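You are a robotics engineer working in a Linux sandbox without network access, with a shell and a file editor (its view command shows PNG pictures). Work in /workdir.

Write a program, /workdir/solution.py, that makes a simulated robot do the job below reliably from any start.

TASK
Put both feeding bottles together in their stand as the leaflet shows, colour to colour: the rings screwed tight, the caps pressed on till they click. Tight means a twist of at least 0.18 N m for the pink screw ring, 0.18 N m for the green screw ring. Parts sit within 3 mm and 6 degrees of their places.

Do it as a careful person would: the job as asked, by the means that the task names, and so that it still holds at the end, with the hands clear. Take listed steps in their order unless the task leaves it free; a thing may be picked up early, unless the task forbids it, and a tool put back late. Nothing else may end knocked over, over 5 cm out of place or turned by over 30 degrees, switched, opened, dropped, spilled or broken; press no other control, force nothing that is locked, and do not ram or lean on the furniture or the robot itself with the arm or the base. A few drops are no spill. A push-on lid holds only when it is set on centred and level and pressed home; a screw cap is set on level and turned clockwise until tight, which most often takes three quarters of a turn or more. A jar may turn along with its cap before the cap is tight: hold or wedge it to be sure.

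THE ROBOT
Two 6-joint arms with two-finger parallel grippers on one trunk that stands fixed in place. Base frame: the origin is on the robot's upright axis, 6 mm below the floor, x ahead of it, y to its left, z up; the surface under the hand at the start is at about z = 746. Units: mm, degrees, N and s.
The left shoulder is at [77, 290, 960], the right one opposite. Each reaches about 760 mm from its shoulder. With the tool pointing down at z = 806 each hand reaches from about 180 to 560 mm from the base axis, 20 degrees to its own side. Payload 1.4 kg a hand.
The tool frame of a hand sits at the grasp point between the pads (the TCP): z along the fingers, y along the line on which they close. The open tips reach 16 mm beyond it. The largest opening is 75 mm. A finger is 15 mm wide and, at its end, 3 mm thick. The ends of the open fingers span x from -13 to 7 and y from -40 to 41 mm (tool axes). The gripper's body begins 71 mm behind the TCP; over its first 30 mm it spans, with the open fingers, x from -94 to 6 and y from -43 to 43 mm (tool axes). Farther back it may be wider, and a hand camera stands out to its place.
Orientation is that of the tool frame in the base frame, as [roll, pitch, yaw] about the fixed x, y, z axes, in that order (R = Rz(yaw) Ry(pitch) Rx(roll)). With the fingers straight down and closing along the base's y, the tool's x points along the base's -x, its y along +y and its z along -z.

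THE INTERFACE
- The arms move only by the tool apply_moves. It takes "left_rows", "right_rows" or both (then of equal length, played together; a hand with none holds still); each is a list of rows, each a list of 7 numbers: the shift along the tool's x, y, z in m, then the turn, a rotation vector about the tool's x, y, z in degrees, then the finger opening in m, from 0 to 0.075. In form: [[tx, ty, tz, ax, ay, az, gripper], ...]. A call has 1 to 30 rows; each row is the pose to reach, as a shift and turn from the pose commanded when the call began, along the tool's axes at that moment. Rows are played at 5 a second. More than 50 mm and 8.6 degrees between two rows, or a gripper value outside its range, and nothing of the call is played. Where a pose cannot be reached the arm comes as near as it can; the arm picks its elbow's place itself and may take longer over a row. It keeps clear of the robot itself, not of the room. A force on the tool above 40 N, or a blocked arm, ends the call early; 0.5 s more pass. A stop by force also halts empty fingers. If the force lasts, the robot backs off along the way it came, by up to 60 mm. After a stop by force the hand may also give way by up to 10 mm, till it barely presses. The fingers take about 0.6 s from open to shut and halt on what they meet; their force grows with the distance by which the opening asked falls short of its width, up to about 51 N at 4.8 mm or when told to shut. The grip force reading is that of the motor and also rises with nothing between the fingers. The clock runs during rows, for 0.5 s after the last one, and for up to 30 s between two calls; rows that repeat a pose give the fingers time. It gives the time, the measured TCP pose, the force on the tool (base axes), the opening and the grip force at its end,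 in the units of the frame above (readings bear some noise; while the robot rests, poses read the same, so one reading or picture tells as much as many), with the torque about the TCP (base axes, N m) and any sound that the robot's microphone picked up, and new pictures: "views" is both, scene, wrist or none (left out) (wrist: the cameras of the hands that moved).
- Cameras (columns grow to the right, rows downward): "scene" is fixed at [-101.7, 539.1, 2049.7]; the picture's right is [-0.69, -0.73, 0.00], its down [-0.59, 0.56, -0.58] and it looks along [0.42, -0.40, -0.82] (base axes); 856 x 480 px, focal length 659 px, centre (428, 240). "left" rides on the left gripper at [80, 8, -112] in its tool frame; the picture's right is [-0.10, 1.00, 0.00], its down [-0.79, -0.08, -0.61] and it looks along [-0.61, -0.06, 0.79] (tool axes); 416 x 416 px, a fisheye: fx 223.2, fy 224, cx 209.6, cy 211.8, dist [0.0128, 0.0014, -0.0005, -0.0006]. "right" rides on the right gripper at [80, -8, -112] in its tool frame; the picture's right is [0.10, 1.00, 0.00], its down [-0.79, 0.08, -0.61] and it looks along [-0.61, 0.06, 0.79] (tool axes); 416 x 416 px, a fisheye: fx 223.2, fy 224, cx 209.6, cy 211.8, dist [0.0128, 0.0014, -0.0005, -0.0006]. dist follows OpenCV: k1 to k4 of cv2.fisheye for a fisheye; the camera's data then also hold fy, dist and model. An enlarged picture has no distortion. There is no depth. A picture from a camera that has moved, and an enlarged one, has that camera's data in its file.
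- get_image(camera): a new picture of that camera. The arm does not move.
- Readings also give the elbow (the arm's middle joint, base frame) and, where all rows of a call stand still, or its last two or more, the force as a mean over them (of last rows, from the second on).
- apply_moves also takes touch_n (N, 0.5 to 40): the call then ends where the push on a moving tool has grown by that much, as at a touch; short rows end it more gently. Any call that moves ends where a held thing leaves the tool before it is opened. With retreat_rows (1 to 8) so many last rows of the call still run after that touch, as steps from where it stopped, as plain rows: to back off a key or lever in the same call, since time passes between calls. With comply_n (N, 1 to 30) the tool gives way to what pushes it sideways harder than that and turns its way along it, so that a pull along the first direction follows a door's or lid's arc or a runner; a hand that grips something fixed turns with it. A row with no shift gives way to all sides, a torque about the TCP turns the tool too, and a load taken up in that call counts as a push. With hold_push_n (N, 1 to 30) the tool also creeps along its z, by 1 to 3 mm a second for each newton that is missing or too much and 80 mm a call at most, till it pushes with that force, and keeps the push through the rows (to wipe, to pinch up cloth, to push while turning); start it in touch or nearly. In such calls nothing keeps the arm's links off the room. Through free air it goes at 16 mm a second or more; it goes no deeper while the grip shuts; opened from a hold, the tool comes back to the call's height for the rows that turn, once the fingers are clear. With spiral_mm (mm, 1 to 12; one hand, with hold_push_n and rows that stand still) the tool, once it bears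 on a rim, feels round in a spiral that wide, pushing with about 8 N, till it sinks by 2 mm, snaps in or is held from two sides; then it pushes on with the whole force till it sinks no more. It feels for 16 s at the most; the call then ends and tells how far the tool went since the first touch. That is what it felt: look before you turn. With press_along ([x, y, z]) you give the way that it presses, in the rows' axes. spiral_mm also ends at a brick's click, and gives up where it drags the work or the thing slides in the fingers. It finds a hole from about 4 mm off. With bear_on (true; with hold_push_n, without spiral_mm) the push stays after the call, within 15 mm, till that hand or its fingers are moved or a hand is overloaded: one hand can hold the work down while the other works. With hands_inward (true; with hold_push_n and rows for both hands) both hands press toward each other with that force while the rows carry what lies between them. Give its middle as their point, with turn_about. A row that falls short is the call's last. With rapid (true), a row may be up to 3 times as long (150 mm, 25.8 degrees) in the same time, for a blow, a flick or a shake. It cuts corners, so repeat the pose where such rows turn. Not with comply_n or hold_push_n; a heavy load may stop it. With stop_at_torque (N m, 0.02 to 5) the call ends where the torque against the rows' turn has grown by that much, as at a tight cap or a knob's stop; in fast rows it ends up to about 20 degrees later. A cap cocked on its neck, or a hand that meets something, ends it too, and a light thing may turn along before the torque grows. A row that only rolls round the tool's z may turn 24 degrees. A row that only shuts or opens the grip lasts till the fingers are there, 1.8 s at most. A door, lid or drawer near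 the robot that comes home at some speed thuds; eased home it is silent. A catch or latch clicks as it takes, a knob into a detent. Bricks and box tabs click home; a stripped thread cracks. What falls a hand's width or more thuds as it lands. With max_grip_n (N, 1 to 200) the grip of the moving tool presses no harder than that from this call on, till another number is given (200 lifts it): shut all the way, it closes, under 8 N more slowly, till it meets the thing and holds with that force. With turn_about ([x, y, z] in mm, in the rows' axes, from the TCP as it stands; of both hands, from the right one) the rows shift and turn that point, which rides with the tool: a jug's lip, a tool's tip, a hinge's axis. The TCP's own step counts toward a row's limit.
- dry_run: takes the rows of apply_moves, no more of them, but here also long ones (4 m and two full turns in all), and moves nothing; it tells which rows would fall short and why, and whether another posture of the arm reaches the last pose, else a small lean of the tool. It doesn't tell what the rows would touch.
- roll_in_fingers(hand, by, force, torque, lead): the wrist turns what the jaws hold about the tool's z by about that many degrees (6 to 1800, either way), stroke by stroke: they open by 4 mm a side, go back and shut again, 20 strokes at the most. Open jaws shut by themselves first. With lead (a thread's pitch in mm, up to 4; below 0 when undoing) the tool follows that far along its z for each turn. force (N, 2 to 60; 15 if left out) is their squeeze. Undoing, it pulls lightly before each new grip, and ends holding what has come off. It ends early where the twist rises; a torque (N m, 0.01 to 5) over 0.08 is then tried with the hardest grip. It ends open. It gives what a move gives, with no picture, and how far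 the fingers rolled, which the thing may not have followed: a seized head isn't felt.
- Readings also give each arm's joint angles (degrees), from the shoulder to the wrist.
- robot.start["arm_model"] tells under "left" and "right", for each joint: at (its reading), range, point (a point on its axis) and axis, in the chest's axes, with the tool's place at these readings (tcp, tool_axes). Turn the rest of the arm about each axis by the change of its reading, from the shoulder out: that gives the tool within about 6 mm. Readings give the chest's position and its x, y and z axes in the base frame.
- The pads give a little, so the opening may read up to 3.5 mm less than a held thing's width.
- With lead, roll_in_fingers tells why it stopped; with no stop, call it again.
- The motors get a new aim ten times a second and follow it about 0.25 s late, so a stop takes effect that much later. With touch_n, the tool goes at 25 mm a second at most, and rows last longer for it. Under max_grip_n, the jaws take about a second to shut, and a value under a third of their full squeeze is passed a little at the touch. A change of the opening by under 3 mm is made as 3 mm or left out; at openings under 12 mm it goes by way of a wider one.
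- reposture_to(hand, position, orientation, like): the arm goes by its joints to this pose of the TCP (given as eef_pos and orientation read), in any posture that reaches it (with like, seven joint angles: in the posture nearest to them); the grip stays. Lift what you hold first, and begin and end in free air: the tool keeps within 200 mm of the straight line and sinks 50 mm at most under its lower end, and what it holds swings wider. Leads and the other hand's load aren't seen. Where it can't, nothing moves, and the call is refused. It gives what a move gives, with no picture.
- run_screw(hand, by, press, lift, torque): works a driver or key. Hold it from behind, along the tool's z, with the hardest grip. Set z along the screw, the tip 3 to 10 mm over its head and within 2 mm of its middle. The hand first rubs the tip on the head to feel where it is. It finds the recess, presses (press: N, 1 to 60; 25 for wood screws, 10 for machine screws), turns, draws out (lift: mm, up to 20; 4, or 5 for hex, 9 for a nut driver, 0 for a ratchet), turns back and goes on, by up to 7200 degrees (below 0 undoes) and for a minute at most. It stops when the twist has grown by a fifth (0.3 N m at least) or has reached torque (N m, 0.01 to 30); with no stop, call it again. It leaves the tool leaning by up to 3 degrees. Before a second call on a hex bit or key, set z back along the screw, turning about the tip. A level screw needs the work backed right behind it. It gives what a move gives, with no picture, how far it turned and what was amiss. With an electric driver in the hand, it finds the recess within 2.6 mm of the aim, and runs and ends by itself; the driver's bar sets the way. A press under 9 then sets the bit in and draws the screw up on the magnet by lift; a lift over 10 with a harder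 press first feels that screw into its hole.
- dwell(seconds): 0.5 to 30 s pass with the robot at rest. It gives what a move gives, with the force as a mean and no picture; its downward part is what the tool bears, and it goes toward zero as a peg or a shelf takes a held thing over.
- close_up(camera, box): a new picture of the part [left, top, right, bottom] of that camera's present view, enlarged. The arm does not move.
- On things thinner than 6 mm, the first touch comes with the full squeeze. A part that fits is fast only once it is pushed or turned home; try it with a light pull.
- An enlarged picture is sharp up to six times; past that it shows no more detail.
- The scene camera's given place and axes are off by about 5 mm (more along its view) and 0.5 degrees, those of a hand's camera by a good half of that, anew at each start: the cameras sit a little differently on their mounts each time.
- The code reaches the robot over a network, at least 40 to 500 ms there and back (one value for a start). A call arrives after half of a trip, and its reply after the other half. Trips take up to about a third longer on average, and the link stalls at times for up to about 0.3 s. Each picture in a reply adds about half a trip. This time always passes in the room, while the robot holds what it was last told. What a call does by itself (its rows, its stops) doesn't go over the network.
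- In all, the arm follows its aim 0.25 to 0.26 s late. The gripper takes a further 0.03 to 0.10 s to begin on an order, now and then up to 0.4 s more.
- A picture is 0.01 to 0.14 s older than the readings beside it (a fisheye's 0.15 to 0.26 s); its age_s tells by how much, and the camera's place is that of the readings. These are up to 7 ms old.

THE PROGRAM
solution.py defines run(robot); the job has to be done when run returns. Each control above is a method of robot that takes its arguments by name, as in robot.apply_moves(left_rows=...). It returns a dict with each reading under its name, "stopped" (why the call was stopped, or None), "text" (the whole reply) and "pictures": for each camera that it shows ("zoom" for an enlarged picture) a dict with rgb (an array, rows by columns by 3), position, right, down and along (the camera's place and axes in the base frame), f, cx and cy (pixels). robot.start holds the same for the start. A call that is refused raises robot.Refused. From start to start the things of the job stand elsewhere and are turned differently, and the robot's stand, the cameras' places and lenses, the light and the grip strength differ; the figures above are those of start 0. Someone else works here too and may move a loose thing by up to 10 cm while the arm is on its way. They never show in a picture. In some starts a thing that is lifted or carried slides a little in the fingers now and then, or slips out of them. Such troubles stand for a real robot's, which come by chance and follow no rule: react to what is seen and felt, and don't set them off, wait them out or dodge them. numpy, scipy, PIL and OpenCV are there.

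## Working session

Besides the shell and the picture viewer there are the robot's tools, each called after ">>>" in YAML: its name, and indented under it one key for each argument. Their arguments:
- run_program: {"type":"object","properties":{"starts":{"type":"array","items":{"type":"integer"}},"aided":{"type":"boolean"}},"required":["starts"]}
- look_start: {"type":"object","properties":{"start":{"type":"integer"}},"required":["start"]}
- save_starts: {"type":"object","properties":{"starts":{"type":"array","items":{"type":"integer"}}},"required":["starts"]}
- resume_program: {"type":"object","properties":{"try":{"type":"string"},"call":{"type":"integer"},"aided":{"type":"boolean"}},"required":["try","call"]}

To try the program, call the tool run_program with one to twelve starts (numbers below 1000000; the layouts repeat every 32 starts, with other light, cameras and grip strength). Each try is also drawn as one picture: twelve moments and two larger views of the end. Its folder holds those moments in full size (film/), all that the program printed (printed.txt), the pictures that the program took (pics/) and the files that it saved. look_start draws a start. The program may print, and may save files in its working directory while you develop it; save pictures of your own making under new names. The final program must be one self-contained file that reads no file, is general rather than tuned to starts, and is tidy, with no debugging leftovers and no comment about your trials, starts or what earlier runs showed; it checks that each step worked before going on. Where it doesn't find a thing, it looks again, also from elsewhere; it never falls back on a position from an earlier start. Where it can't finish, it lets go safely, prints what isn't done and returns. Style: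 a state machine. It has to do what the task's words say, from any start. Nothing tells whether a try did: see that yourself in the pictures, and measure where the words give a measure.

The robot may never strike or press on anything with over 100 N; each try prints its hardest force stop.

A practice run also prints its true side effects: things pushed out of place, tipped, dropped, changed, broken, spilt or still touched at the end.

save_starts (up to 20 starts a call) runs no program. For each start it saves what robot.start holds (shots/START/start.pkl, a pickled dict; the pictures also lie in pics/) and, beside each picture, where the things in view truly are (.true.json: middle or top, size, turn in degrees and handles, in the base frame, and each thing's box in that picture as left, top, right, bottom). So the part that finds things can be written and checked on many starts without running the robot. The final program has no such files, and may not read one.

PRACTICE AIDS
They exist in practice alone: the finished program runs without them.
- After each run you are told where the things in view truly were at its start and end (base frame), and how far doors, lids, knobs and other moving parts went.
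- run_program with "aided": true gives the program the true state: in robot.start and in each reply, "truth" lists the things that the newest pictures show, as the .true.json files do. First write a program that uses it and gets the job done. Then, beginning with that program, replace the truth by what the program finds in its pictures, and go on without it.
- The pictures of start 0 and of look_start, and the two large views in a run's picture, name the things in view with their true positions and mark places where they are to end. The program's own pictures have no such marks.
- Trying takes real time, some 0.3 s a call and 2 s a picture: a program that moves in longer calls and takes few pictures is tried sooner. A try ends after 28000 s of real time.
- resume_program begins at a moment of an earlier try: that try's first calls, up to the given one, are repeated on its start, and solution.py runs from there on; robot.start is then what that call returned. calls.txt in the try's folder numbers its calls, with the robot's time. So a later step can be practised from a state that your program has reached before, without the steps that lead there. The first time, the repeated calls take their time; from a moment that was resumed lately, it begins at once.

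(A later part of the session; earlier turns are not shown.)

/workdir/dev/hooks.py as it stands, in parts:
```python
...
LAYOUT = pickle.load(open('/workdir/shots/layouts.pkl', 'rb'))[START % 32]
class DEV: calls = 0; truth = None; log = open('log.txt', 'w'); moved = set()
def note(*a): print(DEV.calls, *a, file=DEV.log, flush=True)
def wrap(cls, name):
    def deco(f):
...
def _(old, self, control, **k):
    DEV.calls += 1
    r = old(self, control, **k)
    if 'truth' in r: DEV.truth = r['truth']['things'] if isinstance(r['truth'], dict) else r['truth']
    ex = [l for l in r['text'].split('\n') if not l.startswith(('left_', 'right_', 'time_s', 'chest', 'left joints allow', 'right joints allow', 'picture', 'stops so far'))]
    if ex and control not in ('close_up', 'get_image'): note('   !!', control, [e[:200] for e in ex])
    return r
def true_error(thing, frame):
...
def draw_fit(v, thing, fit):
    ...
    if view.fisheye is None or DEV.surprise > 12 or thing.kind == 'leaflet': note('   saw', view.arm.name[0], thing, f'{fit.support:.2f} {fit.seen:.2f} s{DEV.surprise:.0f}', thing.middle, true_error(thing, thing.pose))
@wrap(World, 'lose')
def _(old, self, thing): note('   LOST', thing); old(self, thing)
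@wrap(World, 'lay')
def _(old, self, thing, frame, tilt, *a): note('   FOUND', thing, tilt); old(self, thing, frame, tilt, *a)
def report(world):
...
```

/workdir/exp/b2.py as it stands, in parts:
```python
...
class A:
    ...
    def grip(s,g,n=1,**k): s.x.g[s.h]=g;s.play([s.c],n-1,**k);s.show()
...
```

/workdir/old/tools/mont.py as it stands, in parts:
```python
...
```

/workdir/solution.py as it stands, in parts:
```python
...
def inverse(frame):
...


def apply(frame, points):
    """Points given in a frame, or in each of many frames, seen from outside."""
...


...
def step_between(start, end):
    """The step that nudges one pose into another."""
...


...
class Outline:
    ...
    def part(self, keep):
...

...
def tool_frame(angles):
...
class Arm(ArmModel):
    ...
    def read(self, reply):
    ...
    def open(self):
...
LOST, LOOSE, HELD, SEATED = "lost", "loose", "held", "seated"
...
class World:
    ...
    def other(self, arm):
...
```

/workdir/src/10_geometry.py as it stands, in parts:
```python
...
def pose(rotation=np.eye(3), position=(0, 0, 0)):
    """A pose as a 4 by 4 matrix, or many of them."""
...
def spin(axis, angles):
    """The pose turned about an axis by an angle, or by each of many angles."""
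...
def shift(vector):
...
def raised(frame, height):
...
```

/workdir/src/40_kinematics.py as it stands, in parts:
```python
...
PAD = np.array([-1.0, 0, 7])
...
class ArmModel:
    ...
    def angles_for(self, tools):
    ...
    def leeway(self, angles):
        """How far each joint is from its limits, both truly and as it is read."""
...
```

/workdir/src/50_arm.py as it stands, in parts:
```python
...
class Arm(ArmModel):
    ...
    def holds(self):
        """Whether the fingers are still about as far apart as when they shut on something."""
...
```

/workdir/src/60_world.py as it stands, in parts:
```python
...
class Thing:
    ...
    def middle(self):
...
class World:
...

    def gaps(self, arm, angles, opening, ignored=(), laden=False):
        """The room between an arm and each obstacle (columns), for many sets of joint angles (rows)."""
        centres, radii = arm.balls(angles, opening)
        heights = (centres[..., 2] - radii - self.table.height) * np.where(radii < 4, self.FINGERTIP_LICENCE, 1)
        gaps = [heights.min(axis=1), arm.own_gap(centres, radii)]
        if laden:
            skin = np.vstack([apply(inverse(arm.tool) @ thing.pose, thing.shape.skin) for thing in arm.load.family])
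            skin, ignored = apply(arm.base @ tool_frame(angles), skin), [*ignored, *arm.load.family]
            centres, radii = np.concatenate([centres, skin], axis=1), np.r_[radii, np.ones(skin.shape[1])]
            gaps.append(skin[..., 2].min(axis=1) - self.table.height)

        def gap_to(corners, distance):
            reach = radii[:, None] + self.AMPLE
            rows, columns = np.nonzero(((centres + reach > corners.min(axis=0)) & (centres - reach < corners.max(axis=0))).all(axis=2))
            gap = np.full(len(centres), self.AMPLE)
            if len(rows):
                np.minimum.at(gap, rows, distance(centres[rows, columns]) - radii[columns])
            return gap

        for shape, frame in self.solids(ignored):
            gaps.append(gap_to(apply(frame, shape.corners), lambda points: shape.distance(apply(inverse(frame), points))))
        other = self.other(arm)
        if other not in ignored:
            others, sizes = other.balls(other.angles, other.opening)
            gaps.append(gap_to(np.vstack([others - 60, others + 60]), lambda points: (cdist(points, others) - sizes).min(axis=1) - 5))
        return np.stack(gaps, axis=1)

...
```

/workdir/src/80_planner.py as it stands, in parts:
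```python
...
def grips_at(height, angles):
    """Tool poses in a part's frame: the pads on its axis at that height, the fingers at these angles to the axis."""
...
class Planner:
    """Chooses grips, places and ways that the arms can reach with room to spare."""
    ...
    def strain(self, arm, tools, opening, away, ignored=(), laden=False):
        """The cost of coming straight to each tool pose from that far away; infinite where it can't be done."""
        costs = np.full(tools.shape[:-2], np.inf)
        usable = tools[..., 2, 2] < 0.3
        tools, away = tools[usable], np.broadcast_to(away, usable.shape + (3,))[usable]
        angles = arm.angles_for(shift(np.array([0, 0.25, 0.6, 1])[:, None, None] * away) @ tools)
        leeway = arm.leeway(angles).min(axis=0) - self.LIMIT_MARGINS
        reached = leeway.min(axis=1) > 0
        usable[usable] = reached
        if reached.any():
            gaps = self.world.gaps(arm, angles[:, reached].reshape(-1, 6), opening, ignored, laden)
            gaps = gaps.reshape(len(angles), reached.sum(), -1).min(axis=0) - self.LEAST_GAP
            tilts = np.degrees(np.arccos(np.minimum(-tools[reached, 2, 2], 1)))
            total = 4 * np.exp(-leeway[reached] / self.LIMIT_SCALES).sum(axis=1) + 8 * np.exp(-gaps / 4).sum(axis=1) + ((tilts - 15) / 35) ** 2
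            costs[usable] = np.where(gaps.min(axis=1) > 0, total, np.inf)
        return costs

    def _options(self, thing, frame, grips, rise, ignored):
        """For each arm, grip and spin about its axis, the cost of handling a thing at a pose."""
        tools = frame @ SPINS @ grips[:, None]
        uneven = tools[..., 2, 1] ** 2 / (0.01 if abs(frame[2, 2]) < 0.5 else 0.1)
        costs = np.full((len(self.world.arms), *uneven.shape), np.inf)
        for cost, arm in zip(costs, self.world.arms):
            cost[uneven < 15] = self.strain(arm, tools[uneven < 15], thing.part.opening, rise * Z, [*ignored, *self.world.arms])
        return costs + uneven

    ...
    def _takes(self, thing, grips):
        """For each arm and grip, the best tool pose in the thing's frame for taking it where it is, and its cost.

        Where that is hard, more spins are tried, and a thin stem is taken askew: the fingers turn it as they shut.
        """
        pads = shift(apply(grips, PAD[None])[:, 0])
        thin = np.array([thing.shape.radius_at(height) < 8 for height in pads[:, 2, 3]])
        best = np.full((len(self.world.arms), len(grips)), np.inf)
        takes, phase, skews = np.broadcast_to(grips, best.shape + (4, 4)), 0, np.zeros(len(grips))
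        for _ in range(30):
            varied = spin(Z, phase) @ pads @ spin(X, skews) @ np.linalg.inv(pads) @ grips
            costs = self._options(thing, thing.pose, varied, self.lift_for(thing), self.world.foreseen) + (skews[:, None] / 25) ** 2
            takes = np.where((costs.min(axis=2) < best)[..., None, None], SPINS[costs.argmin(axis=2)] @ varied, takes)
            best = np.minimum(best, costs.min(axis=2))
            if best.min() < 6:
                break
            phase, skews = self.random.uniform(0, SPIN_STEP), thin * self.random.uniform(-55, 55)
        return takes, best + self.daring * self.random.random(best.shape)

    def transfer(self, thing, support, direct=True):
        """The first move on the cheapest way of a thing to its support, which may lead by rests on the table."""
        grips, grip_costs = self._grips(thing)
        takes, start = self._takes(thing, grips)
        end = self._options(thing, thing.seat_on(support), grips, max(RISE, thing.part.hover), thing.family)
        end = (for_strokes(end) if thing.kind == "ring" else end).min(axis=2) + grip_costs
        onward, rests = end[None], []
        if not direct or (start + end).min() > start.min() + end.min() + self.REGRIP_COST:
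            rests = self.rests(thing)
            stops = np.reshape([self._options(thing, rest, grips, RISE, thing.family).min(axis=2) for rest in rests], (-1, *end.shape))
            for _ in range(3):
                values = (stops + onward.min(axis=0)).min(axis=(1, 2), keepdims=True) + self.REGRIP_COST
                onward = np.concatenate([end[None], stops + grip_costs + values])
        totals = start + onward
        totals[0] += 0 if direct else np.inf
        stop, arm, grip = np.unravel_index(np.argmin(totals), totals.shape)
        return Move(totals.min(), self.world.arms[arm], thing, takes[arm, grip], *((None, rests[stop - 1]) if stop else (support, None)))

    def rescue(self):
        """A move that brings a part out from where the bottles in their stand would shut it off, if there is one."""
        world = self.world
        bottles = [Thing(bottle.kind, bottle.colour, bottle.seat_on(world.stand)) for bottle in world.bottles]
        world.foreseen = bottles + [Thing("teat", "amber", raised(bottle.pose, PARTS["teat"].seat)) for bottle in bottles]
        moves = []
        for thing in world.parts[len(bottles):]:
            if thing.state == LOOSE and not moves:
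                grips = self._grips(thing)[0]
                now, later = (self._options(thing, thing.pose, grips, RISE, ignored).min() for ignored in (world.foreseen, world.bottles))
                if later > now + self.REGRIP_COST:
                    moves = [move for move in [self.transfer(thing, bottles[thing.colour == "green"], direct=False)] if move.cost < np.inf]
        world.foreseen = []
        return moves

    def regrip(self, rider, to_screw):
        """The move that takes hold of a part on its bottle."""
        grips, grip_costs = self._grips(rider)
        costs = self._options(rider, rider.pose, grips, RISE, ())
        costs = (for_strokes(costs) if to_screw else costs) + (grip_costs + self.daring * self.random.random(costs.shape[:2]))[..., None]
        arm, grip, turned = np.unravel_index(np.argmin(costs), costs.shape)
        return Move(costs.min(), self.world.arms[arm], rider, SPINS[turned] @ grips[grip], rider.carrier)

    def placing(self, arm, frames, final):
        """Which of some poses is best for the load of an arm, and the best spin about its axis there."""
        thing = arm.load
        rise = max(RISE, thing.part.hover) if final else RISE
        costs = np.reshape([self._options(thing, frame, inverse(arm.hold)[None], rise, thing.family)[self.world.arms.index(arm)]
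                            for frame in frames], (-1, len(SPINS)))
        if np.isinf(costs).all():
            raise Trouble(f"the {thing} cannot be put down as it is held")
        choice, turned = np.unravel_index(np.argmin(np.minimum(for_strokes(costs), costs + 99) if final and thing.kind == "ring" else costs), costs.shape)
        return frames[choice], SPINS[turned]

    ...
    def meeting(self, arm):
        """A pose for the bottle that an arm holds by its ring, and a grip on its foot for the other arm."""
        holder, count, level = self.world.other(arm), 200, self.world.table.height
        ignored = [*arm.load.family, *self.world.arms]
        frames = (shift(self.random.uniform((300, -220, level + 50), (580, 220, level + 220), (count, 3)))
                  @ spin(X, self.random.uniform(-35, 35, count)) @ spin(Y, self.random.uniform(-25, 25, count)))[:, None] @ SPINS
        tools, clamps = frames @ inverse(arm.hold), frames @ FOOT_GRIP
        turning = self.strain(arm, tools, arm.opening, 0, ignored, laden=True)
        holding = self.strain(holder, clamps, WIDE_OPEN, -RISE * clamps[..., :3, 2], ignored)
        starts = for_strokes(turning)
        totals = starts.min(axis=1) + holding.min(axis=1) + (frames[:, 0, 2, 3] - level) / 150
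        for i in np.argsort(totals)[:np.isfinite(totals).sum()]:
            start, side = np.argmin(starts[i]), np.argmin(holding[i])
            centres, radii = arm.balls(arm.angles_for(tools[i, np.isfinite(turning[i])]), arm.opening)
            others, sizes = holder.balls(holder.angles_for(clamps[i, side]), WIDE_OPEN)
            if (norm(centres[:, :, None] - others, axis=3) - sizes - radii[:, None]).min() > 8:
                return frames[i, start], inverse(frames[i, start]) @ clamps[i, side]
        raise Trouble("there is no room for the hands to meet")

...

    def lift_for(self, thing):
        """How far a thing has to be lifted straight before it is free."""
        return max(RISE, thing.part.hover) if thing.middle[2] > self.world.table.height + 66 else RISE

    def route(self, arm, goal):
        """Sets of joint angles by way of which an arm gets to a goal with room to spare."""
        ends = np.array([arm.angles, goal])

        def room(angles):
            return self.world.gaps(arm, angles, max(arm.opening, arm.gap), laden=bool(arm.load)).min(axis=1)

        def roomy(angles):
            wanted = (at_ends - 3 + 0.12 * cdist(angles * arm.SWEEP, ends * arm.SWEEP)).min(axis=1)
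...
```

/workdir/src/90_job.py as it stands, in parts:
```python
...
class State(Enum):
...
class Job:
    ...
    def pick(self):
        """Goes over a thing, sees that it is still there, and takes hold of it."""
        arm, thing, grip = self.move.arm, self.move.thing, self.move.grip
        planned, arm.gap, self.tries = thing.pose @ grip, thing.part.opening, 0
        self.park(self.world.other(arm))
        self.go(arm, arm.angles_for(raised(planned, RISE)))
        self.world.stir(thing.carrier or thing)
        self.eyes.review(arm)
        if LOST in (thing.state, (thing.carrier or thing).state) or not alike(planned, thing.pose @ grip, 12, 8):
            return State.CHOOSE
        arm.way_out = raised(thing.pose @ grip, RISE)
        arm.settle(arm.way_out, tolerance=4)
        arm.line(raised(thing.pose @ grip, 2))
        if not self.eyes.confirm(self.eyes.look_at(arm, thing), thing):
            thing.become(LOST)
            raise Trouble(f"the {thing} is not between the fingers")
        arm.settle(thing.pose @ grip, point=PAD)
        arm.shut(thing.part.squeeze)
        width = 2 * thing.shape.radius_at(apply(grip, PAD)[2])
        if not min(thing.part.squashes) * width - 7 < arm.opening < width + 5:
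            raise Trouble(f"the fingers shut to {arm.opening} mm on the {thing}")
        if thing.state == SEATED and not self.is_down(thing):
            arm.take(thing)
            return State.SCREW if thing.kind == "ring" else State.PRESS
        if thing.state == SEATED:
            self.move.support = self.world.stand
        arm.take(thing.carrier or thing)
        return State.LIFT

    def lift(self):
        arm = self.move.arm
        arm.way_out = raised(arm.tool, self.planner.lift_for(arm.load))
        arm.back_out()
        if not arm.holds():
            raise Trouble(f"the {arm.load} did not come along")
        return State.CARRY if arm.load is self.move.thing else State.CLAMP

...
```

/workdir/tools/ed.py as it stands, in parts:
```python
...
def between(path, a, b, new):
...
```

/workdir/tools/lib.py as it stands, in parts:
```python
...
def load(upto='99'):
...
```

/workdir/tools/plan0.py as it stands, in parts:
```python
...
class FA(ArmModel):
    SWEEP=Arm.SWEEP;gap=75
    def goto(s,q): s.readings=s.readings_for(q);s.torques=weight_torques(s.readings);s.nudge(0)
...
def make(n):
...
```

```bash
cd /workdir && sed -i 's/SWEEP=Arm.SWEEP;gap=75/SWEEP=Arm.SWEEP;gap=75;take=Arm.take/' tools/plan0.py; cat > tools/planall.sh <<'EOF'
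export OMP_NUM_THREADS=1 OPENBLAS_NUM_THREADS=1; cd /workdir; (python3 tools/plan0.py $(seq 0 15) > /tmp/a.txt 2>&1 &  python3 tools/plan0.py $(seq 16 31) > /tmp/b.txt 2>&1; wait); cat /tmp/a.txt /tmp/b.txt | sed -E 's/ (bo|te|ca|tu|ri)[LR]-?[0-9]+:[1-9]\b//g'
EOF
bash tools/planall.sh
```

```text
0 RESCUE teat 40:13 **tube FAIL [796. 297. 758.]** [151 30 [374. 206. 811.] t34 176 22 1s] [121 35 [378.  84. 818.] t30 186 21 1s] 10s
1 tuL115>:9 [176 30 [401. -52. 848.] t32 181 21 1s] riR45:11 [151 30 [564.  24. 839.] t31 191 11 1s] 19s
2 **tube FAIL [740. 268. 756.]** [151 30 [419.  46. 833.] t30 176 22 1s] riR15>:15 **there is no free way for the right arm 23s
3 RESCUE teat 45:13 tuL105>:10 tuL125>:12 [136 40 [ 392. -182.  871.] t34 171 21 1s] riR50:10 [141 40 [449.  17. 811.] t37 181 21 1s] 31s
4 tuL-65>:9 [131 40 [489.  94. 817.] t30 181 31 2s] riL45:10 [111 40 [441. -35. 832.] t34 176 22 1s] 16s
5 tuL95>:8 [176 30 [461.  61. 835.] t36 161 21 1s] [186 30 [476. -91. 808.] t29 191 21 1s] 20s
6 [176 30 [ 442. -124.  792.] t35 186 31 3s] [151 30 [517. -92. 806.] t40 191 22 1s] 20s
7 tuL85:10 tuL115>:10 [151 30 [ 344. -145.  792.] t33 181 23 3s] [171 30 [347. 141. 852.] t27 181 12 3s] 25s
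8 tuL115>:9 **there is no free way for the right arm [151 30 [436. 151. 800.] t32 191 21 1s] 17s
9 tuL-65>:9 tuL115>:10 teL25>:9 [126 40 [436. -12. 822.] t35 166 21 1s] riR45:12 [96 45 [398.  32. 814.] t32 171 21 1s] 28s
10 tuL115>:13 [161 30 [414. -17. 814.] t31 191 21 1s] riR40:10 [111 40 [394. -66. 811.] t33 176 21 1s] 15s
11 tuL105>:9 tuL-85>:10 **there is no free way for the right arm [146 40 [331.   0. 820.] t33 176 22 2s] 25s
12 tuL-45:15 [151 30 [319. 146. 818.] t37 156 22 2s] **there is no free way for the left arm 20s
13 [191 -25 [365. 102. 918.] t38 246 22 1s] riL0:11 [186 30 [ 414. -103.  891.] t31 181 11 1s] 7s
14 [126 40 [ 422. -175.  853.] t36 171 22 1s] riR45:13 [141 35 [392.  31. 793.] t33 176 21 1s] 26s
15 [166 30 [ 362. -183.  815.] t32 176 23 2s] [171 30 [329. 166. 804.] t30 181 24 3s] 9s
16 [176 30 [ 461. -162.  791.] t36 191 22 1s] [166 30 [487.  37. 827.] t34 191 21 1s] 6s
17 tuL105>:10 [151 35 [414. -17. 823.] t31 176 21 1s] riL45:11 **there is no free way for the right arm 17s
18 tuL105>:9 [186 30 [ 303. -109.  801.] t25 181 22 2s] [156 30 [427.  23. 879.] t34 191 21 1s] 25s
19 tuL-55>:9 [136 40 [410.  -5. 816.] t32 181 21 1s] riL15>:13 [136 40 [385.  69. 856.] t34 176 31 3s] 30s
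20 tuL115>:11 tuL135>:17 [181 30 [393.   6. 828.] t31 171 22 1s] [166 30 [331.   0. 818.] t33 191 21 1s] 26s
21 RESCUE ring -10:18 tuL125>:11 **teat FAIL [172. 118. 752.]** [176 30 [502.  28. 790.] t32 196 21 1s] [181 -20 [392. -21. 860.] t39 231 31 1s] 57s
22 tuL115>:13 [171 30 [ 326. -135.  803.] t32 181 22 1s] [146 30 [343. 118. 872.] t37 171 22 1s] 18s
23 tuL105>:10 tuL-95>:11 [166 30 [499. -75. 804.] t30 191 21 1s] riL45:10 [186 30 [ 337. -106.  836.] t36 181 21 1s] 29s
24 tuR-55:11 teL20>:7 [161 30 [452. -22. 873.] t34 186 21 1s] riL50:15 [181 30 [415. 131. 814.] t31 181 21 1s] 18s
25 tuL-35>:25 [181 30 [453.  49. 804.] t32 196 21 1s] riL50:12 [151 30 [441. -10. 816.] t28 186 21 1s] 15s
26 tuR125>:17 teR-25>:9 [181 30 [ 363. -187.  809.] t36 161 23 2s] [181 -20 [418. -16. 826.] t26 226 21 1s] 28s
27 tuL-75>:11 tuL105>:10 [181 30 [568. -68. 795.] t36 191 21 1s] [186 30 [506.  30. 865.] t35 196 11 1s] 23s
28 tuL125>:11 [141 35 [461.  61. 827.] t36 161 21 1s] riR45:17 **there is no free way for the right arm 12s
29 tuL95>:8 [151 30 [425. 194. 830.] t32 186 31 2s] riL25:11 [181 30 [351. 122. 824.] t34 166 23 2s] 19s
30 [181 30 [ 461. -162.  789.] t36 191 21 1s] [181 -20 [482.  -6. 905.] t39 221 31 1s] 8s
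31 tuR115>:11 [186 30 [401. -52. 840.] t32 191 11 1s] [186 30 [564.  24. 831.] t31 191 21 2s] 16s
```

```bash
cd /workdir && cat > /tmp/t.py <<'EOF'
import sys;sys.path.insert(0,'/workdir/tools');from plan0 import *
w=make(21);p=Planner(w);arm=w.arms[0];t=min(w.parts[4:6],key=lambda t:t.middle[0]);print(t.middle,[ (str(x),x.middle) for x in w.things if x.middle[0]<400])
for al in (-40,-30,-20,-10,10,20,30,40):
  for s in range(-180,180,15):
    T=shift(t.pose[:3,3])@spin(Z,s)@grips_at(13,al);q=arm.angles_for(np.array([T,shift(60*Z)@T]))
    g=w.gaps(arm,q,58).min(0)
    if arm.leeway(q).min()>-3 and g[2]>-5: print(al,s,q[0],q[1],g[2],g.min(),g.argmin())
EOF
python3 /tmp/t.py; python3 - <<'EOF'
import cv2
a=cv2.imread('/workdir/shots/21/pics/000_scene.png');cv2.imwrite('/workdir/view/a.png',cv2.resize(a,None,fx=1.4,fy=1.4))
EOF
```

```text
[172. 118. 752.] [('wood stand', array([362., 121., 750.])), ('grey block', array([341., 436., 750.])), ('pink bottle', array([271., -34., 795.])), ('blue tube', array([386., 328., 744.])), ('amber teat', array([172., 118., 752.])), ('amber teat', array([343., 593., 752.])), ('pink ring', array([259., 330., 744.])), ('green ring', array([228., 158., 744.]))]
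```

View /workdir/view/a.png

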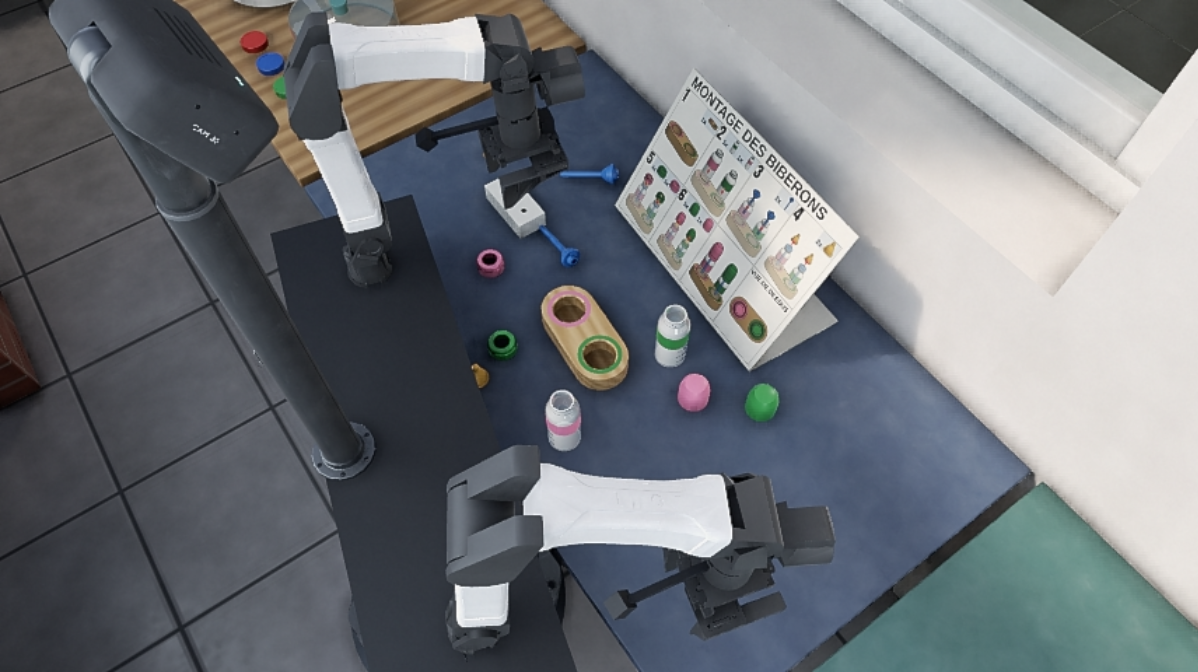

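```bash
cd /workdir && python3 - <<'EOF'
import sys;sys.path.insert(0,'/workdir/tools');from ed import *
between(80,'    def lift_for','    def route','''    def way_up(self, thing):
        """The straight lift that frees a thing; close to the robot's shelf it slants away from that."""
        height = max(RISE, thing.part.hover) if thing.middle[2] > self.world.table.height + 66 else RISE
        return np.array([np.clip(215 - thing.middle[0], 0, 60), 0, height])

''')
sub(80,'def _options(self, thing, frame, grips, rise, ignored):','def _options(self, thing, frame, grips, away, ignored):')
sub(80,'thing.part.opening, rise * Z, [','thing.part.opening, away, [')
sub(80,'varied, self.lift_for(thing),','varied, self.way_up(thing),')
sub(80,'grips, max(RISE, thing.part.hover), thing.family)','grips, max(RISE, thing.part.hover) * Z, thing.family)')
sub(80,'rest, grips, RISE, thing.family)','rest, grips, RISE * Z, thing.family)')
sub(80,'self._options(thing, thing.pose, grips, RISE, ignored).min() for ignored in (world.foreseen, world.bottles))','self._options(thing, thing.pose, grips, self.way_up(thing), ignored).min()\n                              for ignored in (world.foreseen, world.bottles))')
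sub(80,'rider.pose, grips, RISE, ())','rider.pose, grips, self.way_up(rider), ())')
sub(80,'[None], rise, thing.family)','[None], rise * Z, thing.family)')
sub(80,'ignored=(), laden=False):','ignored=(), laden=False, least=LEAST_GAP):')
sub(80,'.min(axis=0) - self.LEAST_GAP','.min(axis=0) - least')
sub(80,'0, ignored, laden=True)','0, ignored, laden=True, least=self.TRAVEL_GAP)')
sub(80,'clamps[..., :3, 2], ignored)','clamps[..., :3, 2], ignored, least=self.TRAVEL_GAP)')
sub(90,'''        self.go(arm, arm.angles_for(raised(planned, RISE)))''','''        self.go(arm, arm.angles_for(shift(self.planner.way_up(thing)) @ planned))''')
sub(90,'''arm.way_out = raised(thing.pose @ grip, RISE)''','''arm.way_out = shift(self.planner.way_up(thing)) @ thing.pose @ grip''')
sub(90,'''        arm.way_out = raised(arm.tool, self.planner.lift_for(arm.load))
''','''        arm.way_out = shift(self.planner.way_up(arm.load)) @ arm.tool
''')
f='/workdir/dev/hooks.py'
between(f,"@wrap(World, 'lose')","@wrap(World, 'lay')",'''@wrap(Thing, 'become')
def _(old, self, state):
    if state == LOST and self.state != HELD: note('   LOST', self)
    old(self, state)
''')
sub(f,"    DEV.calls += 1\n","    DEV.calls += 1\n    if control == 'apply_moves' and DEV.aided and DEV.watch: k['views'] = 'wrist'\n")
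sub(f,"moved = set()","moved = set(); aided = False; watch = False; verbose = False")
open(f,'a').write('''
import zlib, io
def off(a, b): return step_between(b, a)
@wrap(Arm, 'settle')
def _(old, self, target, *a, **k):
    e, n = off(self.tool, target), DEV.calls; old(self, target, *a, **k); note('   settle', e, '->', off(self.tool, target), DEV.calls - n)
@wrap(Arm, 'line')
def _(old, self, target, *a, **k): old(self, target, *a, **k); note('   line', off(self.tool, target), 'F', self.wrench[:3])
@wrap(Arm, 'shut')
def _(old, self, *a): old(self, *a); note('   shut', self.opening)
@wrap(Arm, 'follow')
def _(old, self, path, *a, **k):
    old(self, path, *a, **k)
    if DEV.state in (State.TIGHTEN, State.PRESS, State.SCREW):
        o = DEV.job.world.other(self)
        note('   follow', off(self.tool, self.base @ tool_frame(path[-1])), 'lead', self.command - self.readings, 'W', self.wrench * [1, 1, 1, 10, 10, 10], *((o.wrench * [1, 1, 1, 10, 10, 10], o.command - o.readings) if DEV.state == State.TIGHTEN else ()))
@wrap(Eyes, 'find_in_hand')
def _(old, self, view):
    arm = view.arm; h = arm.hold; DEV.fits = []; r = old(self, view); f = max(DEV.fits[-len(arm.load.part.squashes):] if r else DEV.fits, key=lambda f: f.merit); draw_fit(view, arm.load, f)
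    P = shift(apply(inverse(h), PAD))
    note('   in hand', r, arm.load, f'{f.support:.2f} {f.seen:.2f}', [f is g for g in DEV.fits].index(True), off(arm.hold @ P, h @ P), true_error(arm.load, arm.load.pose) if DEV.aided else ''); return r
@wrap(Eyes, 'find_at')
def _(old, self, view, thing, frame):
    DEV.fits = []; r = old(self, view, thing, frame)
    if not r: draw_fit(view, thing, DEV.fits[0])
    P = shift(thing.part.holds[0] * Z)
    note('   find_at', r, thing, [f'{f.support:.2f} {f.seen:.2f}' for f in DEV.fits], off(thing.pose @ P, frame @ P)); return r
DEV.fits = []; DEV.state = None
@wrap(Eyes, 'fit')
def _(old, self, *a, **k): f = old(self, *a, **k); DEV.fits = DEV.fits[-40:] + [f]; return f
class Pk(pickle.Pickler):
    def persistent_id(s, o):
        if o is DEV.robot: return ('robot',)
        if isinstance(o, type) and globals().get(o.__name__) is o and o.__module__ == Job.__module__: return ('cls', o.__name__)
        if isinstance(o, np.ndarray) and o.size > 100000: return ('img', o.shape)
class Unpk(pickle.Unpickler):
    def persistent_load(s, p): return DEV.robot if p[0] == 'robot' else globals()[p[1]] if p[0] == 'cls' else np.zeros(p[1], np.float32)
_print = print
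def print(*a, **k):
    if 'file' not in k: note('PRINT', *a); a = (DEV.calls,) + a
    _print(*a, **k)
@wrap(Job, 'step')
def _(old, self, state):
    os.makedirs('st', exist_ok=True); b = io.BytesIO(); Pk(b).dump((self, state, DEV.calls)); open(f'st/{DEV.calls:04d}_{state.name}', 'wb').write(zlib.compress(b.getvalue(), 1))
    DEV.state, m = state, self.move
    extra = (m.arm.name, m.thing, 'to', m.support or m.rest[:3, 3], f'cost {m.cost:.0f} alpha {np.degrees(np.arctan2(-m.grip[2, 0], -m.grip[2, 2])):.0f} h {apply(m.grip, PAD)[2]:.0f}', m.arm.angles_for(m.thing.pose @ m.grip).round(), f'turned {m.thing.turned:.0f} proud {m.thing.proud:.1f}' * (m.thing.state == SEATED)) if state == State.PICK else ()
    note(state.name, *extra); return old(self, state)
def run(robot):
    DEV.robot = robot; DEV.aided = 'truth' in robot.start
    if robot.start['time_s'] > 0:
        import glob
        job, state, DEV.calls = Unpk(io.BytesIO(zlib.decompress(open(glob.glob('/workdir/runs/' + open('/workdir/dev/resume.txt').read().strip())[0], 'rb').read()))).load()
    else: job, state = Job(robot), State.SURVEY
    DEV.job = job
    try: job.run(state)
    finally: report(job.world); note('cpu', time.process_time())
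''')
EOF
cat > dev/build.sh <<'EOF'
cd /workdir; cat src/*.py dev/hooks.py $2 > solution.py; python3 -m py_compile solution.py; [ -n "$1" ] && echo "$1" > dev/resume.txt; true
EOF
bash dev/build.sh; OMP_NUM_THREADS=1 python3 tools/plan0.py 21 8
```

```text
21 RESCUE ring -10:18 RESCUE teat -25:14 boL10:1 boR35:2 tuL-65:8 tuL125>:10 tuR55:3 teL20:2 teL20:2 riL25:6 [176 30 [486. -52. 925.] t35 186 11 1s] riL25:7 [181 30 [430. -44. 843.] t34 181 21 1s] caL25:2 caR30:2 54s
8 boR15:1 boR40:3 tuL75:5 tuL115>:9 tuL55:3 teL25:2 teR35:3 riL30:6 [171 30 [373.   9. 903.] t34 181 12 1s] riR35:7 [151 30 [ 433. -218.  877.] t30 181 11 1s] caR30:2 caR30:2 14s
```

>>> run_program:
  starts: [30]
  aided: true

```text
start 30: the program ran to its end; ended at 454 s after 205 calls; force stops 0; side effects: none; picture: runs/025_start30/film.png
truly, at the start (base frame, mm): beech bottle stand middle [332.0, 134.0, 756.0], turned 124.0 degrees; pink feeding bottle middle [320.0, -94.0, 801.0], turned -8.0 degrees; blue vent tube middle [254.0, 327.0, 751.0], turned 158.0 degrees; amber teat middle [355.0, -305.0, 758.0], turned 147.0 degrees; green feeding bottle middle [509.0, 107.0, 801.0], turned 26.0 degrees; blue vent tube middle [388.0, 302.0, 750.0], turned -140.0 degrees; amber teat middle [539.0, 187.0, 758.0], turned -138.0 degrees; pink screw ring middle [542.0, 1.0, 750.0], turned 170.0 degrees; pink teat cap middle [491.0, -104.0, 763.0], turned -71.0 degrees; green screw ring middle [411.0, -90.0, 750.0], turned -112.0 degrees; green teat cap middle [533.0, -201.0, 763.0], turned 117.0 degrees; white draining block middle [501.0, 364.0, 756.0], turned -91.0 degrees
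truly, at the end (base frame, mm): amber teat middle [355.0, -305.0, 758.0], turned 147.0 degrees; blue vent tube middle [331.0, -161.0, 751.0], turned -156.0 degrees; amber teat middle [539.0, 187.0, 758.0], turned -138.0 degrees; pink screw ring middle [542.0, 1.0, 750.0], turned 170.0 degrees; pink teat cap middle [491.0, -104.0, 763.0], turned -71.0 degrees; green screw ring middle [411.0, -90.0, 750.0], turned -112.0 degrees; green teat cap middle [533.0, -201.0, 763.0], turned 117.0 degrees; white draining block middle [501.0, 364.0, 756.0], turned -91.0 degrees
103 pick: the blue tube is not between the fingers
112 pick: the blue tube is not between the fingers
122 pick: the blue tube is not between the fingers
138 carry: the blue tube is not in the hand as it should be
139 carry: the blue tube is not in the hand as it should be
140 carry: the blue tube is not in the hand as it should be
143 carry: the blue tube is not in the hand as it should be
145 carry: the blue tube is not in the hand as it should be
147 carry: the blue tube is not in the hand as it should be
149 carry: the blue tube is not in the hand as it should be
172 pick: the blue tube is not between the fingers
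185 pick: the blue tube is not between the fingers
198 pick: the blue tube is not between the fingers
205 Not done: the tube step of the green bottle, the teat step of the pink bottle, the teat step of the green bottle, the ring step of the pink bottle, the ring step of the green bottle, the cap step of the pink bottle, the cap step of the green bottle
```

```bash
cd /workdir; grep -v "cand\|FOUND" runs/025_start30/log.txt | awk '$1>=26 && $1<=140' | cut -c1-170
```

```text
27    miss wood stand 0.53 0.65
27    saw r grey leaflet 0.74 0.57 s0 [730.4  99.7 871.9] 
32 CHOOSE
32 PICK left pink bottle to wood stand cost 2 alpha 15 h 86 [-55.  47. -17. -45.  -2.  -4.] 
35    settle [-0.7  0.6  1.7 -0.3 -0.2  0.1] -> [-0.7  0.6  1.7 -0.3 -0.2  0.1] 0
36    line [-0.9  0.6  0.   0.1  0.2  0. ] F [ 0.4 -0.3  3.9]
37    saw l pink bottle 0.99 1.00 s0 [319.6 -94.2 801.2] err [-0.4 -0.2  0.2] tilt 0/0
41    settle [-1.2  0.9  1.8  0.2  0.2  0. ] -> [-0.7  0.5 -0.6  0.3  0.2 -0.3] 4
42    shut 50.7
42 LIFT
43    line [-1.9  1.3 -9.5  1.   0.7 -0.1] F [ 0.3  0.  -3.9]
43 CARRY
45    in hand True pink bottle 0.91 0.87 0 [-0.4  0.4 -0.7  0.4 -0.7 -0.1] err [-1.1  1.   0.9] tilt 1/1
45 PLACE
46    settle [-3.2  1.1 -4.1  0.1  0.8 -0.3] -> [-2.3  0.6 -0.3 -0.3  0.2 -0.4] 1
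47    line [-2.6  1.4 -2.9  0.2  0.8 -0.3] F [-0.4  0.3  2.5]
48    saw l wood stand 0.86 0.76 s2 [332.1 134.5 756.1] err [0.1 0.5 0.1] tilt 0/0
48    in hand True pink bottle 0.92 0.87 0 [ 0.1  0.2  0.1 -0.1 -0.2  0. ] err [-0.3  1.4  1.1] tilt 1/1
50    settle [-2.9  1.2 -1.   0.1  0.6 -0.4] -> [-0.4  0.6 -0.7 -0.2  0.1 -0.3] 2
51    line [-0.4  1.1  3.1 -0.   0.3 -0.2] F [1.1 0.1 6.5]
51 RELEASE
54    line [ 0.1 -0.8 -2.5  0.1  0.1 -0. ] F [ 0.   0.3 -4.4]
54 CHECK
55    saw l wood stand 0.90 0.71 s0 [331.9 134.1 756.1] err [-0.1  0.1  0.1] tilt 0/0
55    saw l pink bottle 0.66 1.00 s0 [359.6  91.3 809.2] err [-0.4  0.3  0.2] tilt 0/0
55    find_at True pink bottle ['0.66 1.00', '0.64 1.00'] [-1.1  0.6  0.1 -0.1 -0.2 -0. ]
55 CHOOSE
55 PICK left green bottle to wood stand cost 2 alpha 35 h 86 [-21.  36.   7. -78.  -5.  -7.] 
57    saw l grey leaflet 0.94 0.59 s0 [732.4  99.8 870.7] err [ 4.4 -1.2 -0.3] tilt 0/0
57    settle [-0.9 -0.3  1.6  0.2  0.1 -0.1] -> [-0.9 -0.3  1.6  0.2  0.1 -0.1] 0
58    line [-3.   0.8 -2.3  0.4  0.5 -0.1] F [ 1.5 -2.3  3.1]
59    saw l green bottle 0.93 1.00 s1 [509.2 106.7 801.1] err [ 0.2 -0.3  0.1] tilt 0/0
62    settle [-3.   0.5 -0.9  0.4  0.6 -0.1] -> [ 0.2  0.9 -0.1 -0.  -0.1  0.2] 3
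63    shut 50.7
63 LIFT
64    line [ -3.3   1.  -10.    0.3   0.8   0. ] F [-0.4  0.3 -5. ]
64 CARRY
66    saw l grey leaflet 0.79 0.51 s0 [731.1 100.  871.8] err [ 3.1 -1.   0.8] tilt 0/0
66    in hand True green bottle 0.98 0.80 0 [ 1.  -0.6 -1.7  0.1 -0.6 -0.1] err [-0.5  0.7  0.7] tilt 1/0
66 PLACE
66    settle [ 0.4  1.4 -0.4 -0.4  0.4  0.4] -> [ 0.4  1.4 -0.4 -0.4  0.4  0.4] 0
67    line [-3.   1.6 -2.9  0.1  1.1  0.1] F [0.2 2.4 3.4]
68    saw l wood stand 0.79 0.47 s3 [331.5 134.1 757.1] err [-0.5  0.1  1.1] tilt 0/0
68    in hand True green bottle 0.98 0.79 0 [-0.3  0.7 -0.1 -0.2 -0.   0.1] err [0.1 1.  1.1] tilt 1/1
70    settle [-3.1  1.5 -1.   0.1  1.  -0.1] -> [-0.1  0.1  0.9 -0.  -0.2 -0.7] 2
71    line [-0.7  0.4  2.5  0.1  0.2 -0.3] F [-0.6  2.3  7.2]
71 RELEASE
74    line [-0.4 -0.2  0.  -0.1 -0.4  0. ] F [ 0.4  0.1 -4.7]
74 CHECK
75    saw l wood stand 0.91 0.47 s0 [331.6 134.3 757.1] err [-0.4  0.3  1.1] tilt 0/0
75    saw l green bottle 0.86 1.00 s0 [301.6 178.1 810.6] err [-0.4  1.1  1.6] tilt 1/0
75    find_at True green bottle ['0.86 1.00', '0.86 1.00'] [-1.1  0.8  0.5 -0.5 -0.   0. ]
75 CHOOSE
75 PICK left blue tube to pink bottle cost 3 alpha 55 h 101 [ 37.  40.  27. -44. -16.  34.] 
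78    settle [ 1.2 -1.1 -1.   0.  -0.2 -0.6] -> [ 1.2 -1.1 -1.   0.  -0.2 -0.6] 0
79    line [-4.7 -3.4 -1.1 -0.8  0.9 -0.1] F [0.9 0.5 2.6]
80    saw l blue tube 0.97 1.00 s1 [253.1 328.1 752. ] err [-0.9  1.1  1. ] tilt 82/82
83    settle [-4.2 -3.5  0.7 -0.8  0.8 -0.2] -> [-0.4  0.7 -0.2  0.1  0.2 -0.6] 3
84    shut 35.1
84 LIFT
85    line [ 0.9  0.8 -1.8  0.  -0.  -0. ] F [-0.4  0.  -4.8]
85 CARRY
87    saw l grey leaflet 0.89 0.92 s0 [731.5 100.1 871.4] err [ 3.5 -0.9  0.4] tilt 0/0
87    in hand True blue tube 0.91 0.92 0 [-0.2 -0.1  0.9  0.8  0.2 -1.1] err [-0.4 -0.8  0. ] tilt 1/1
87 PLACE
87    settle [ 1.  -0.1 -1.3 -1.1 -0.5  0.2] -> [ 1.  -0.1 -1.3 -1.1 -0.5  0.2] 0
88    line [-1.5  1.4 -2.7  0.2  0.5  0. ] F [1.3 0.3 3.1]
89    saw l pink bottle 0.93 1.00 s1 [358.5  90.2 809.5] err [-1.5 -0.8  0.5] tilt 0/0
89    in hand True blue tube 0.95 0.40 0 [-0.7  0.4 -0.  -0.   0.   0. ] err [-1.  -0.2 -0.4] tilt 1/1
92    settle [-0.9  3.3 -0.8  0.3  0.8 -0. ] -> [-0.6 -0.4  0.2 -0.2  0.1 -0.3] 3
93    line [-0.3  0.2  0.1  0.1  0.  -0.2] F [-0.3 -0.5  4.4]
93    settle [-0.3  0.2  0.1  0.1  0.  -0.2] -> [-0.3  0.2  0.1  0.1  0.  -0.2] 0
93 RELEASE
96    line [-0.8  0.4 -2.5  0.3  0.2 -0. ] F [-0.3 -0.2 -4.5]
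96 CHECK
97    saw l pink bottle 0.91 1.00 s0 [357.7  89.3 809.5] err [-2.3 -1.7  0.5] tilt 0/0
97    saw l blue tube 0.92 0.33 s0 [357.2  88.6 830.3] err [-2.8 -2.4  0.3] tilt 0/0
97    find_at True blue tube ['0.92 0.33', '0.93 0.33'] [-0.4 -0.8 -0.2  0.   0.1 -0. ]
97 CHOOSE
97 PICK left blue tube to green bottle cost 4 alpha -45 h 101 [ 19.  23.  49. -88. -34. -62.] 
100    miss grey leaflet 0.46 0.78
101    settle [-6.3 -3.5 -3.3 -0.3  1.9  0.3] -> [-0.6 -0.1  1.1  0.6 -0.  -0.2] 1
102    line [-4.3 -1.2 -1.9  0.1  0.8 -0.1] F [-0.2 -0.8  3.9]
103    miss blue tube 0.55 1.00
103    LOST blue tube
103 PRINT pick: the blue tube is not between the fingers
103 RECOVER
104    line [ 0.9  0.6  0.7  0.4 -0.2 -0. ] F [-0.1 -1.4 -5. ]
104 CHOOSE
104 SEARCH
107    saw l blue tube 0.98 0.35 s0 [386.4 302.4 753.1] err [-1.6  0.4  3.1] tilt 82/82
107    find_at True blue tube ['0.98 0.35', '0.97 0.35'] [-0.9 -0.5  2.6  0.3  0.2  0.1]
107 CHOOSE
107 PICK left blue tube to green bottle cost 4 alpha -45 h 101 [ 19.  22.  49. -87. -33. -62.] 
109    miss grey leaflet 0.54 0.78
110    settle [-4.6 -3.6 -0.3 -0.1  1.   0.3] -> [-1.4  0.2 -0.4  0.3  0.1  0.2] 1
111    line [-5.3 -1.5 -2.7 -0.2  1.1  0.1] F [ 0.7 -0.3  4.3]
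112    miss blue tube 0.55 1.00
112    LOST blue tube
112 PRINT pick: the blue tube is not between the fingers
112 RECOVER
113    line [ 0.5  0.4 -1.   0.1 -0.1  0.1] F [-0.2 -0.7 -5.9]
113 CHOOSE
113 SEARCH
115    miss green bottle 0.59 1.00
116    saw l green bottle 0.65 1.00 s0 [300.5 177.1 809.7] err [-1.5  0.1  0.7] tilt 0/0
117    saw l blue tube 0.98 0.62 s0 [387.  301.5 752.4] err [-1.  -0.5  2.4] tilt 82/82
117    find_at True blue tube ['0.98 0.62', '0.98 0.63'] [ 0.5 -1.5  0.9 -0.2 -0.1  0.1]
117 CHOOSE
117 PICK left blue tube to green bottle cost 4 alpha -55 h 101 [ 13.  23.  44. -80. -23. -59.] 
119    saw l grey leaflet 0.68 0.66 s0 [730.6  99.8 871.4] err [ 2.6 -1.2  0.4] tilt 0/0
120    settle [-3.8 -3.8 -1.2  0.2  1.3 -0.1] -> [ 0.8  0.3  1.2  0.5  0.3 -0.1] 1
121    line [-4.1  0.1 -1.6  0.2  1.   0.1] F [ 0.1 -0.1  4.4]
122    miss blue tube 0.46 1.00
122    LOST blue tube
122 PRINT pick: the blue tube is not between the fingers
122 RECOVER
123    line [0.8 0.6 0.2 0.1 0.2 0.1] F [ 0.3 -0.1 -4.9]
123 CHOOSE
123 SEARCH
125    saw l grey leaflet 0.71 0.55 s0 [730.6  99.8 871.4] 
126    saw l blue tube 0.97 1.00 s1 [387.2 302.1 751.4] err [-0.8  0.1  1.4] tilt 82/82
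126 CHOOSE
126 PICK left blue tube to green bottle cost 4 alpha -35 h 101 [ 24.  25.  52. -94. -44. -65.] 
128    miss grey leaflet 0.47 0.62
129    saw l wood stand 0.89 0.50 s0 [330.5 133.7 756.7] err [-1.5 -0.3  0.7] tilt 0/0
130    settle [-3.  -3.  -3.3  0.1  0.8 -0.2] -> [ 0.2 -0.2  0.4  0.5 -0.2  0.2] 1
131    line [-5.2 -1.7 -0.9 -0.2  1.1  0.1] F [ 0.4 -0.4  4.2]
132    saw l blue tube 0.90 1.00 s0 [385.8 303.2 751.3] err [-2.2  1.2  1.3] tilt 82/82
134    settle [-4.6 -1.6  1.5 -0.2  1.1  0.1] -> [ 0.   0.7  0.4  0.4  0.1 -0.2] 2
135    shut 35.1
135 LIFT
136    line [-0.3 -0.5 -1.2  0.  -0.  -0.1] F [ 0.5 -0.6 -5.8]
136 CARRY
138    miss pink bottle 0.45 1.00
138    saw l grey leaflet 0.99 1.00 s0 [730.5 100.1 871.4] 
138    in hand False blue tube 0.59 0.90 0 [0. 0. 0. 0. 0. 0.] err [-1.1  1.6  0.9] tilt 1/1
138 PRINT carry: the blue tube is not in the hand as it should be
138 RECOVER
138 CARRY
139    miss pink bottle 0.41 1.00
139    saw l grey leaflet 0.99 1.00 s0 [730.6 100.2 871.4] 
139    in hand False blue tube 0.57 0.90 0 [0. 0. 0. 0. 0. 0.] err [-1.1  1.6  0.9] tilt 1/1
139 PRINT carry: the blue tube is not in the hand as it should be
139 RECOVER
139 CARRY
140    miss pink bottle 0.44 1.00
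140    saw l grey leaflet 0.99 1.00 s0 [730.6 100.2 871.5] 
140    in hand False blue tube 0.58 0.90 0 [0. 0. 0. 0. 0. 0.] err [-1.1  1.6  0.9] tilt 1/1
140 PRINT carry: the blue tube is not in the hand as it should be
140 RECOVER
140 CARRY
```

```bash
cd /workdir && rm -f view/a.png; cd runs/025_start30/v && python3 /workdir/tools/mont.py /workdir/view/a.png 3 0.85 0055.jpg 0103.jpg 0122.jpg 0138.jpg 0116.jpg 0089.jpg; ls ../pics | head -5; ls ../pics | wc -l; du -sh ..
```

```text
000_left.json
000_left.png
000_right.json
000_right.png
000_scene.json
156
42M	..
```

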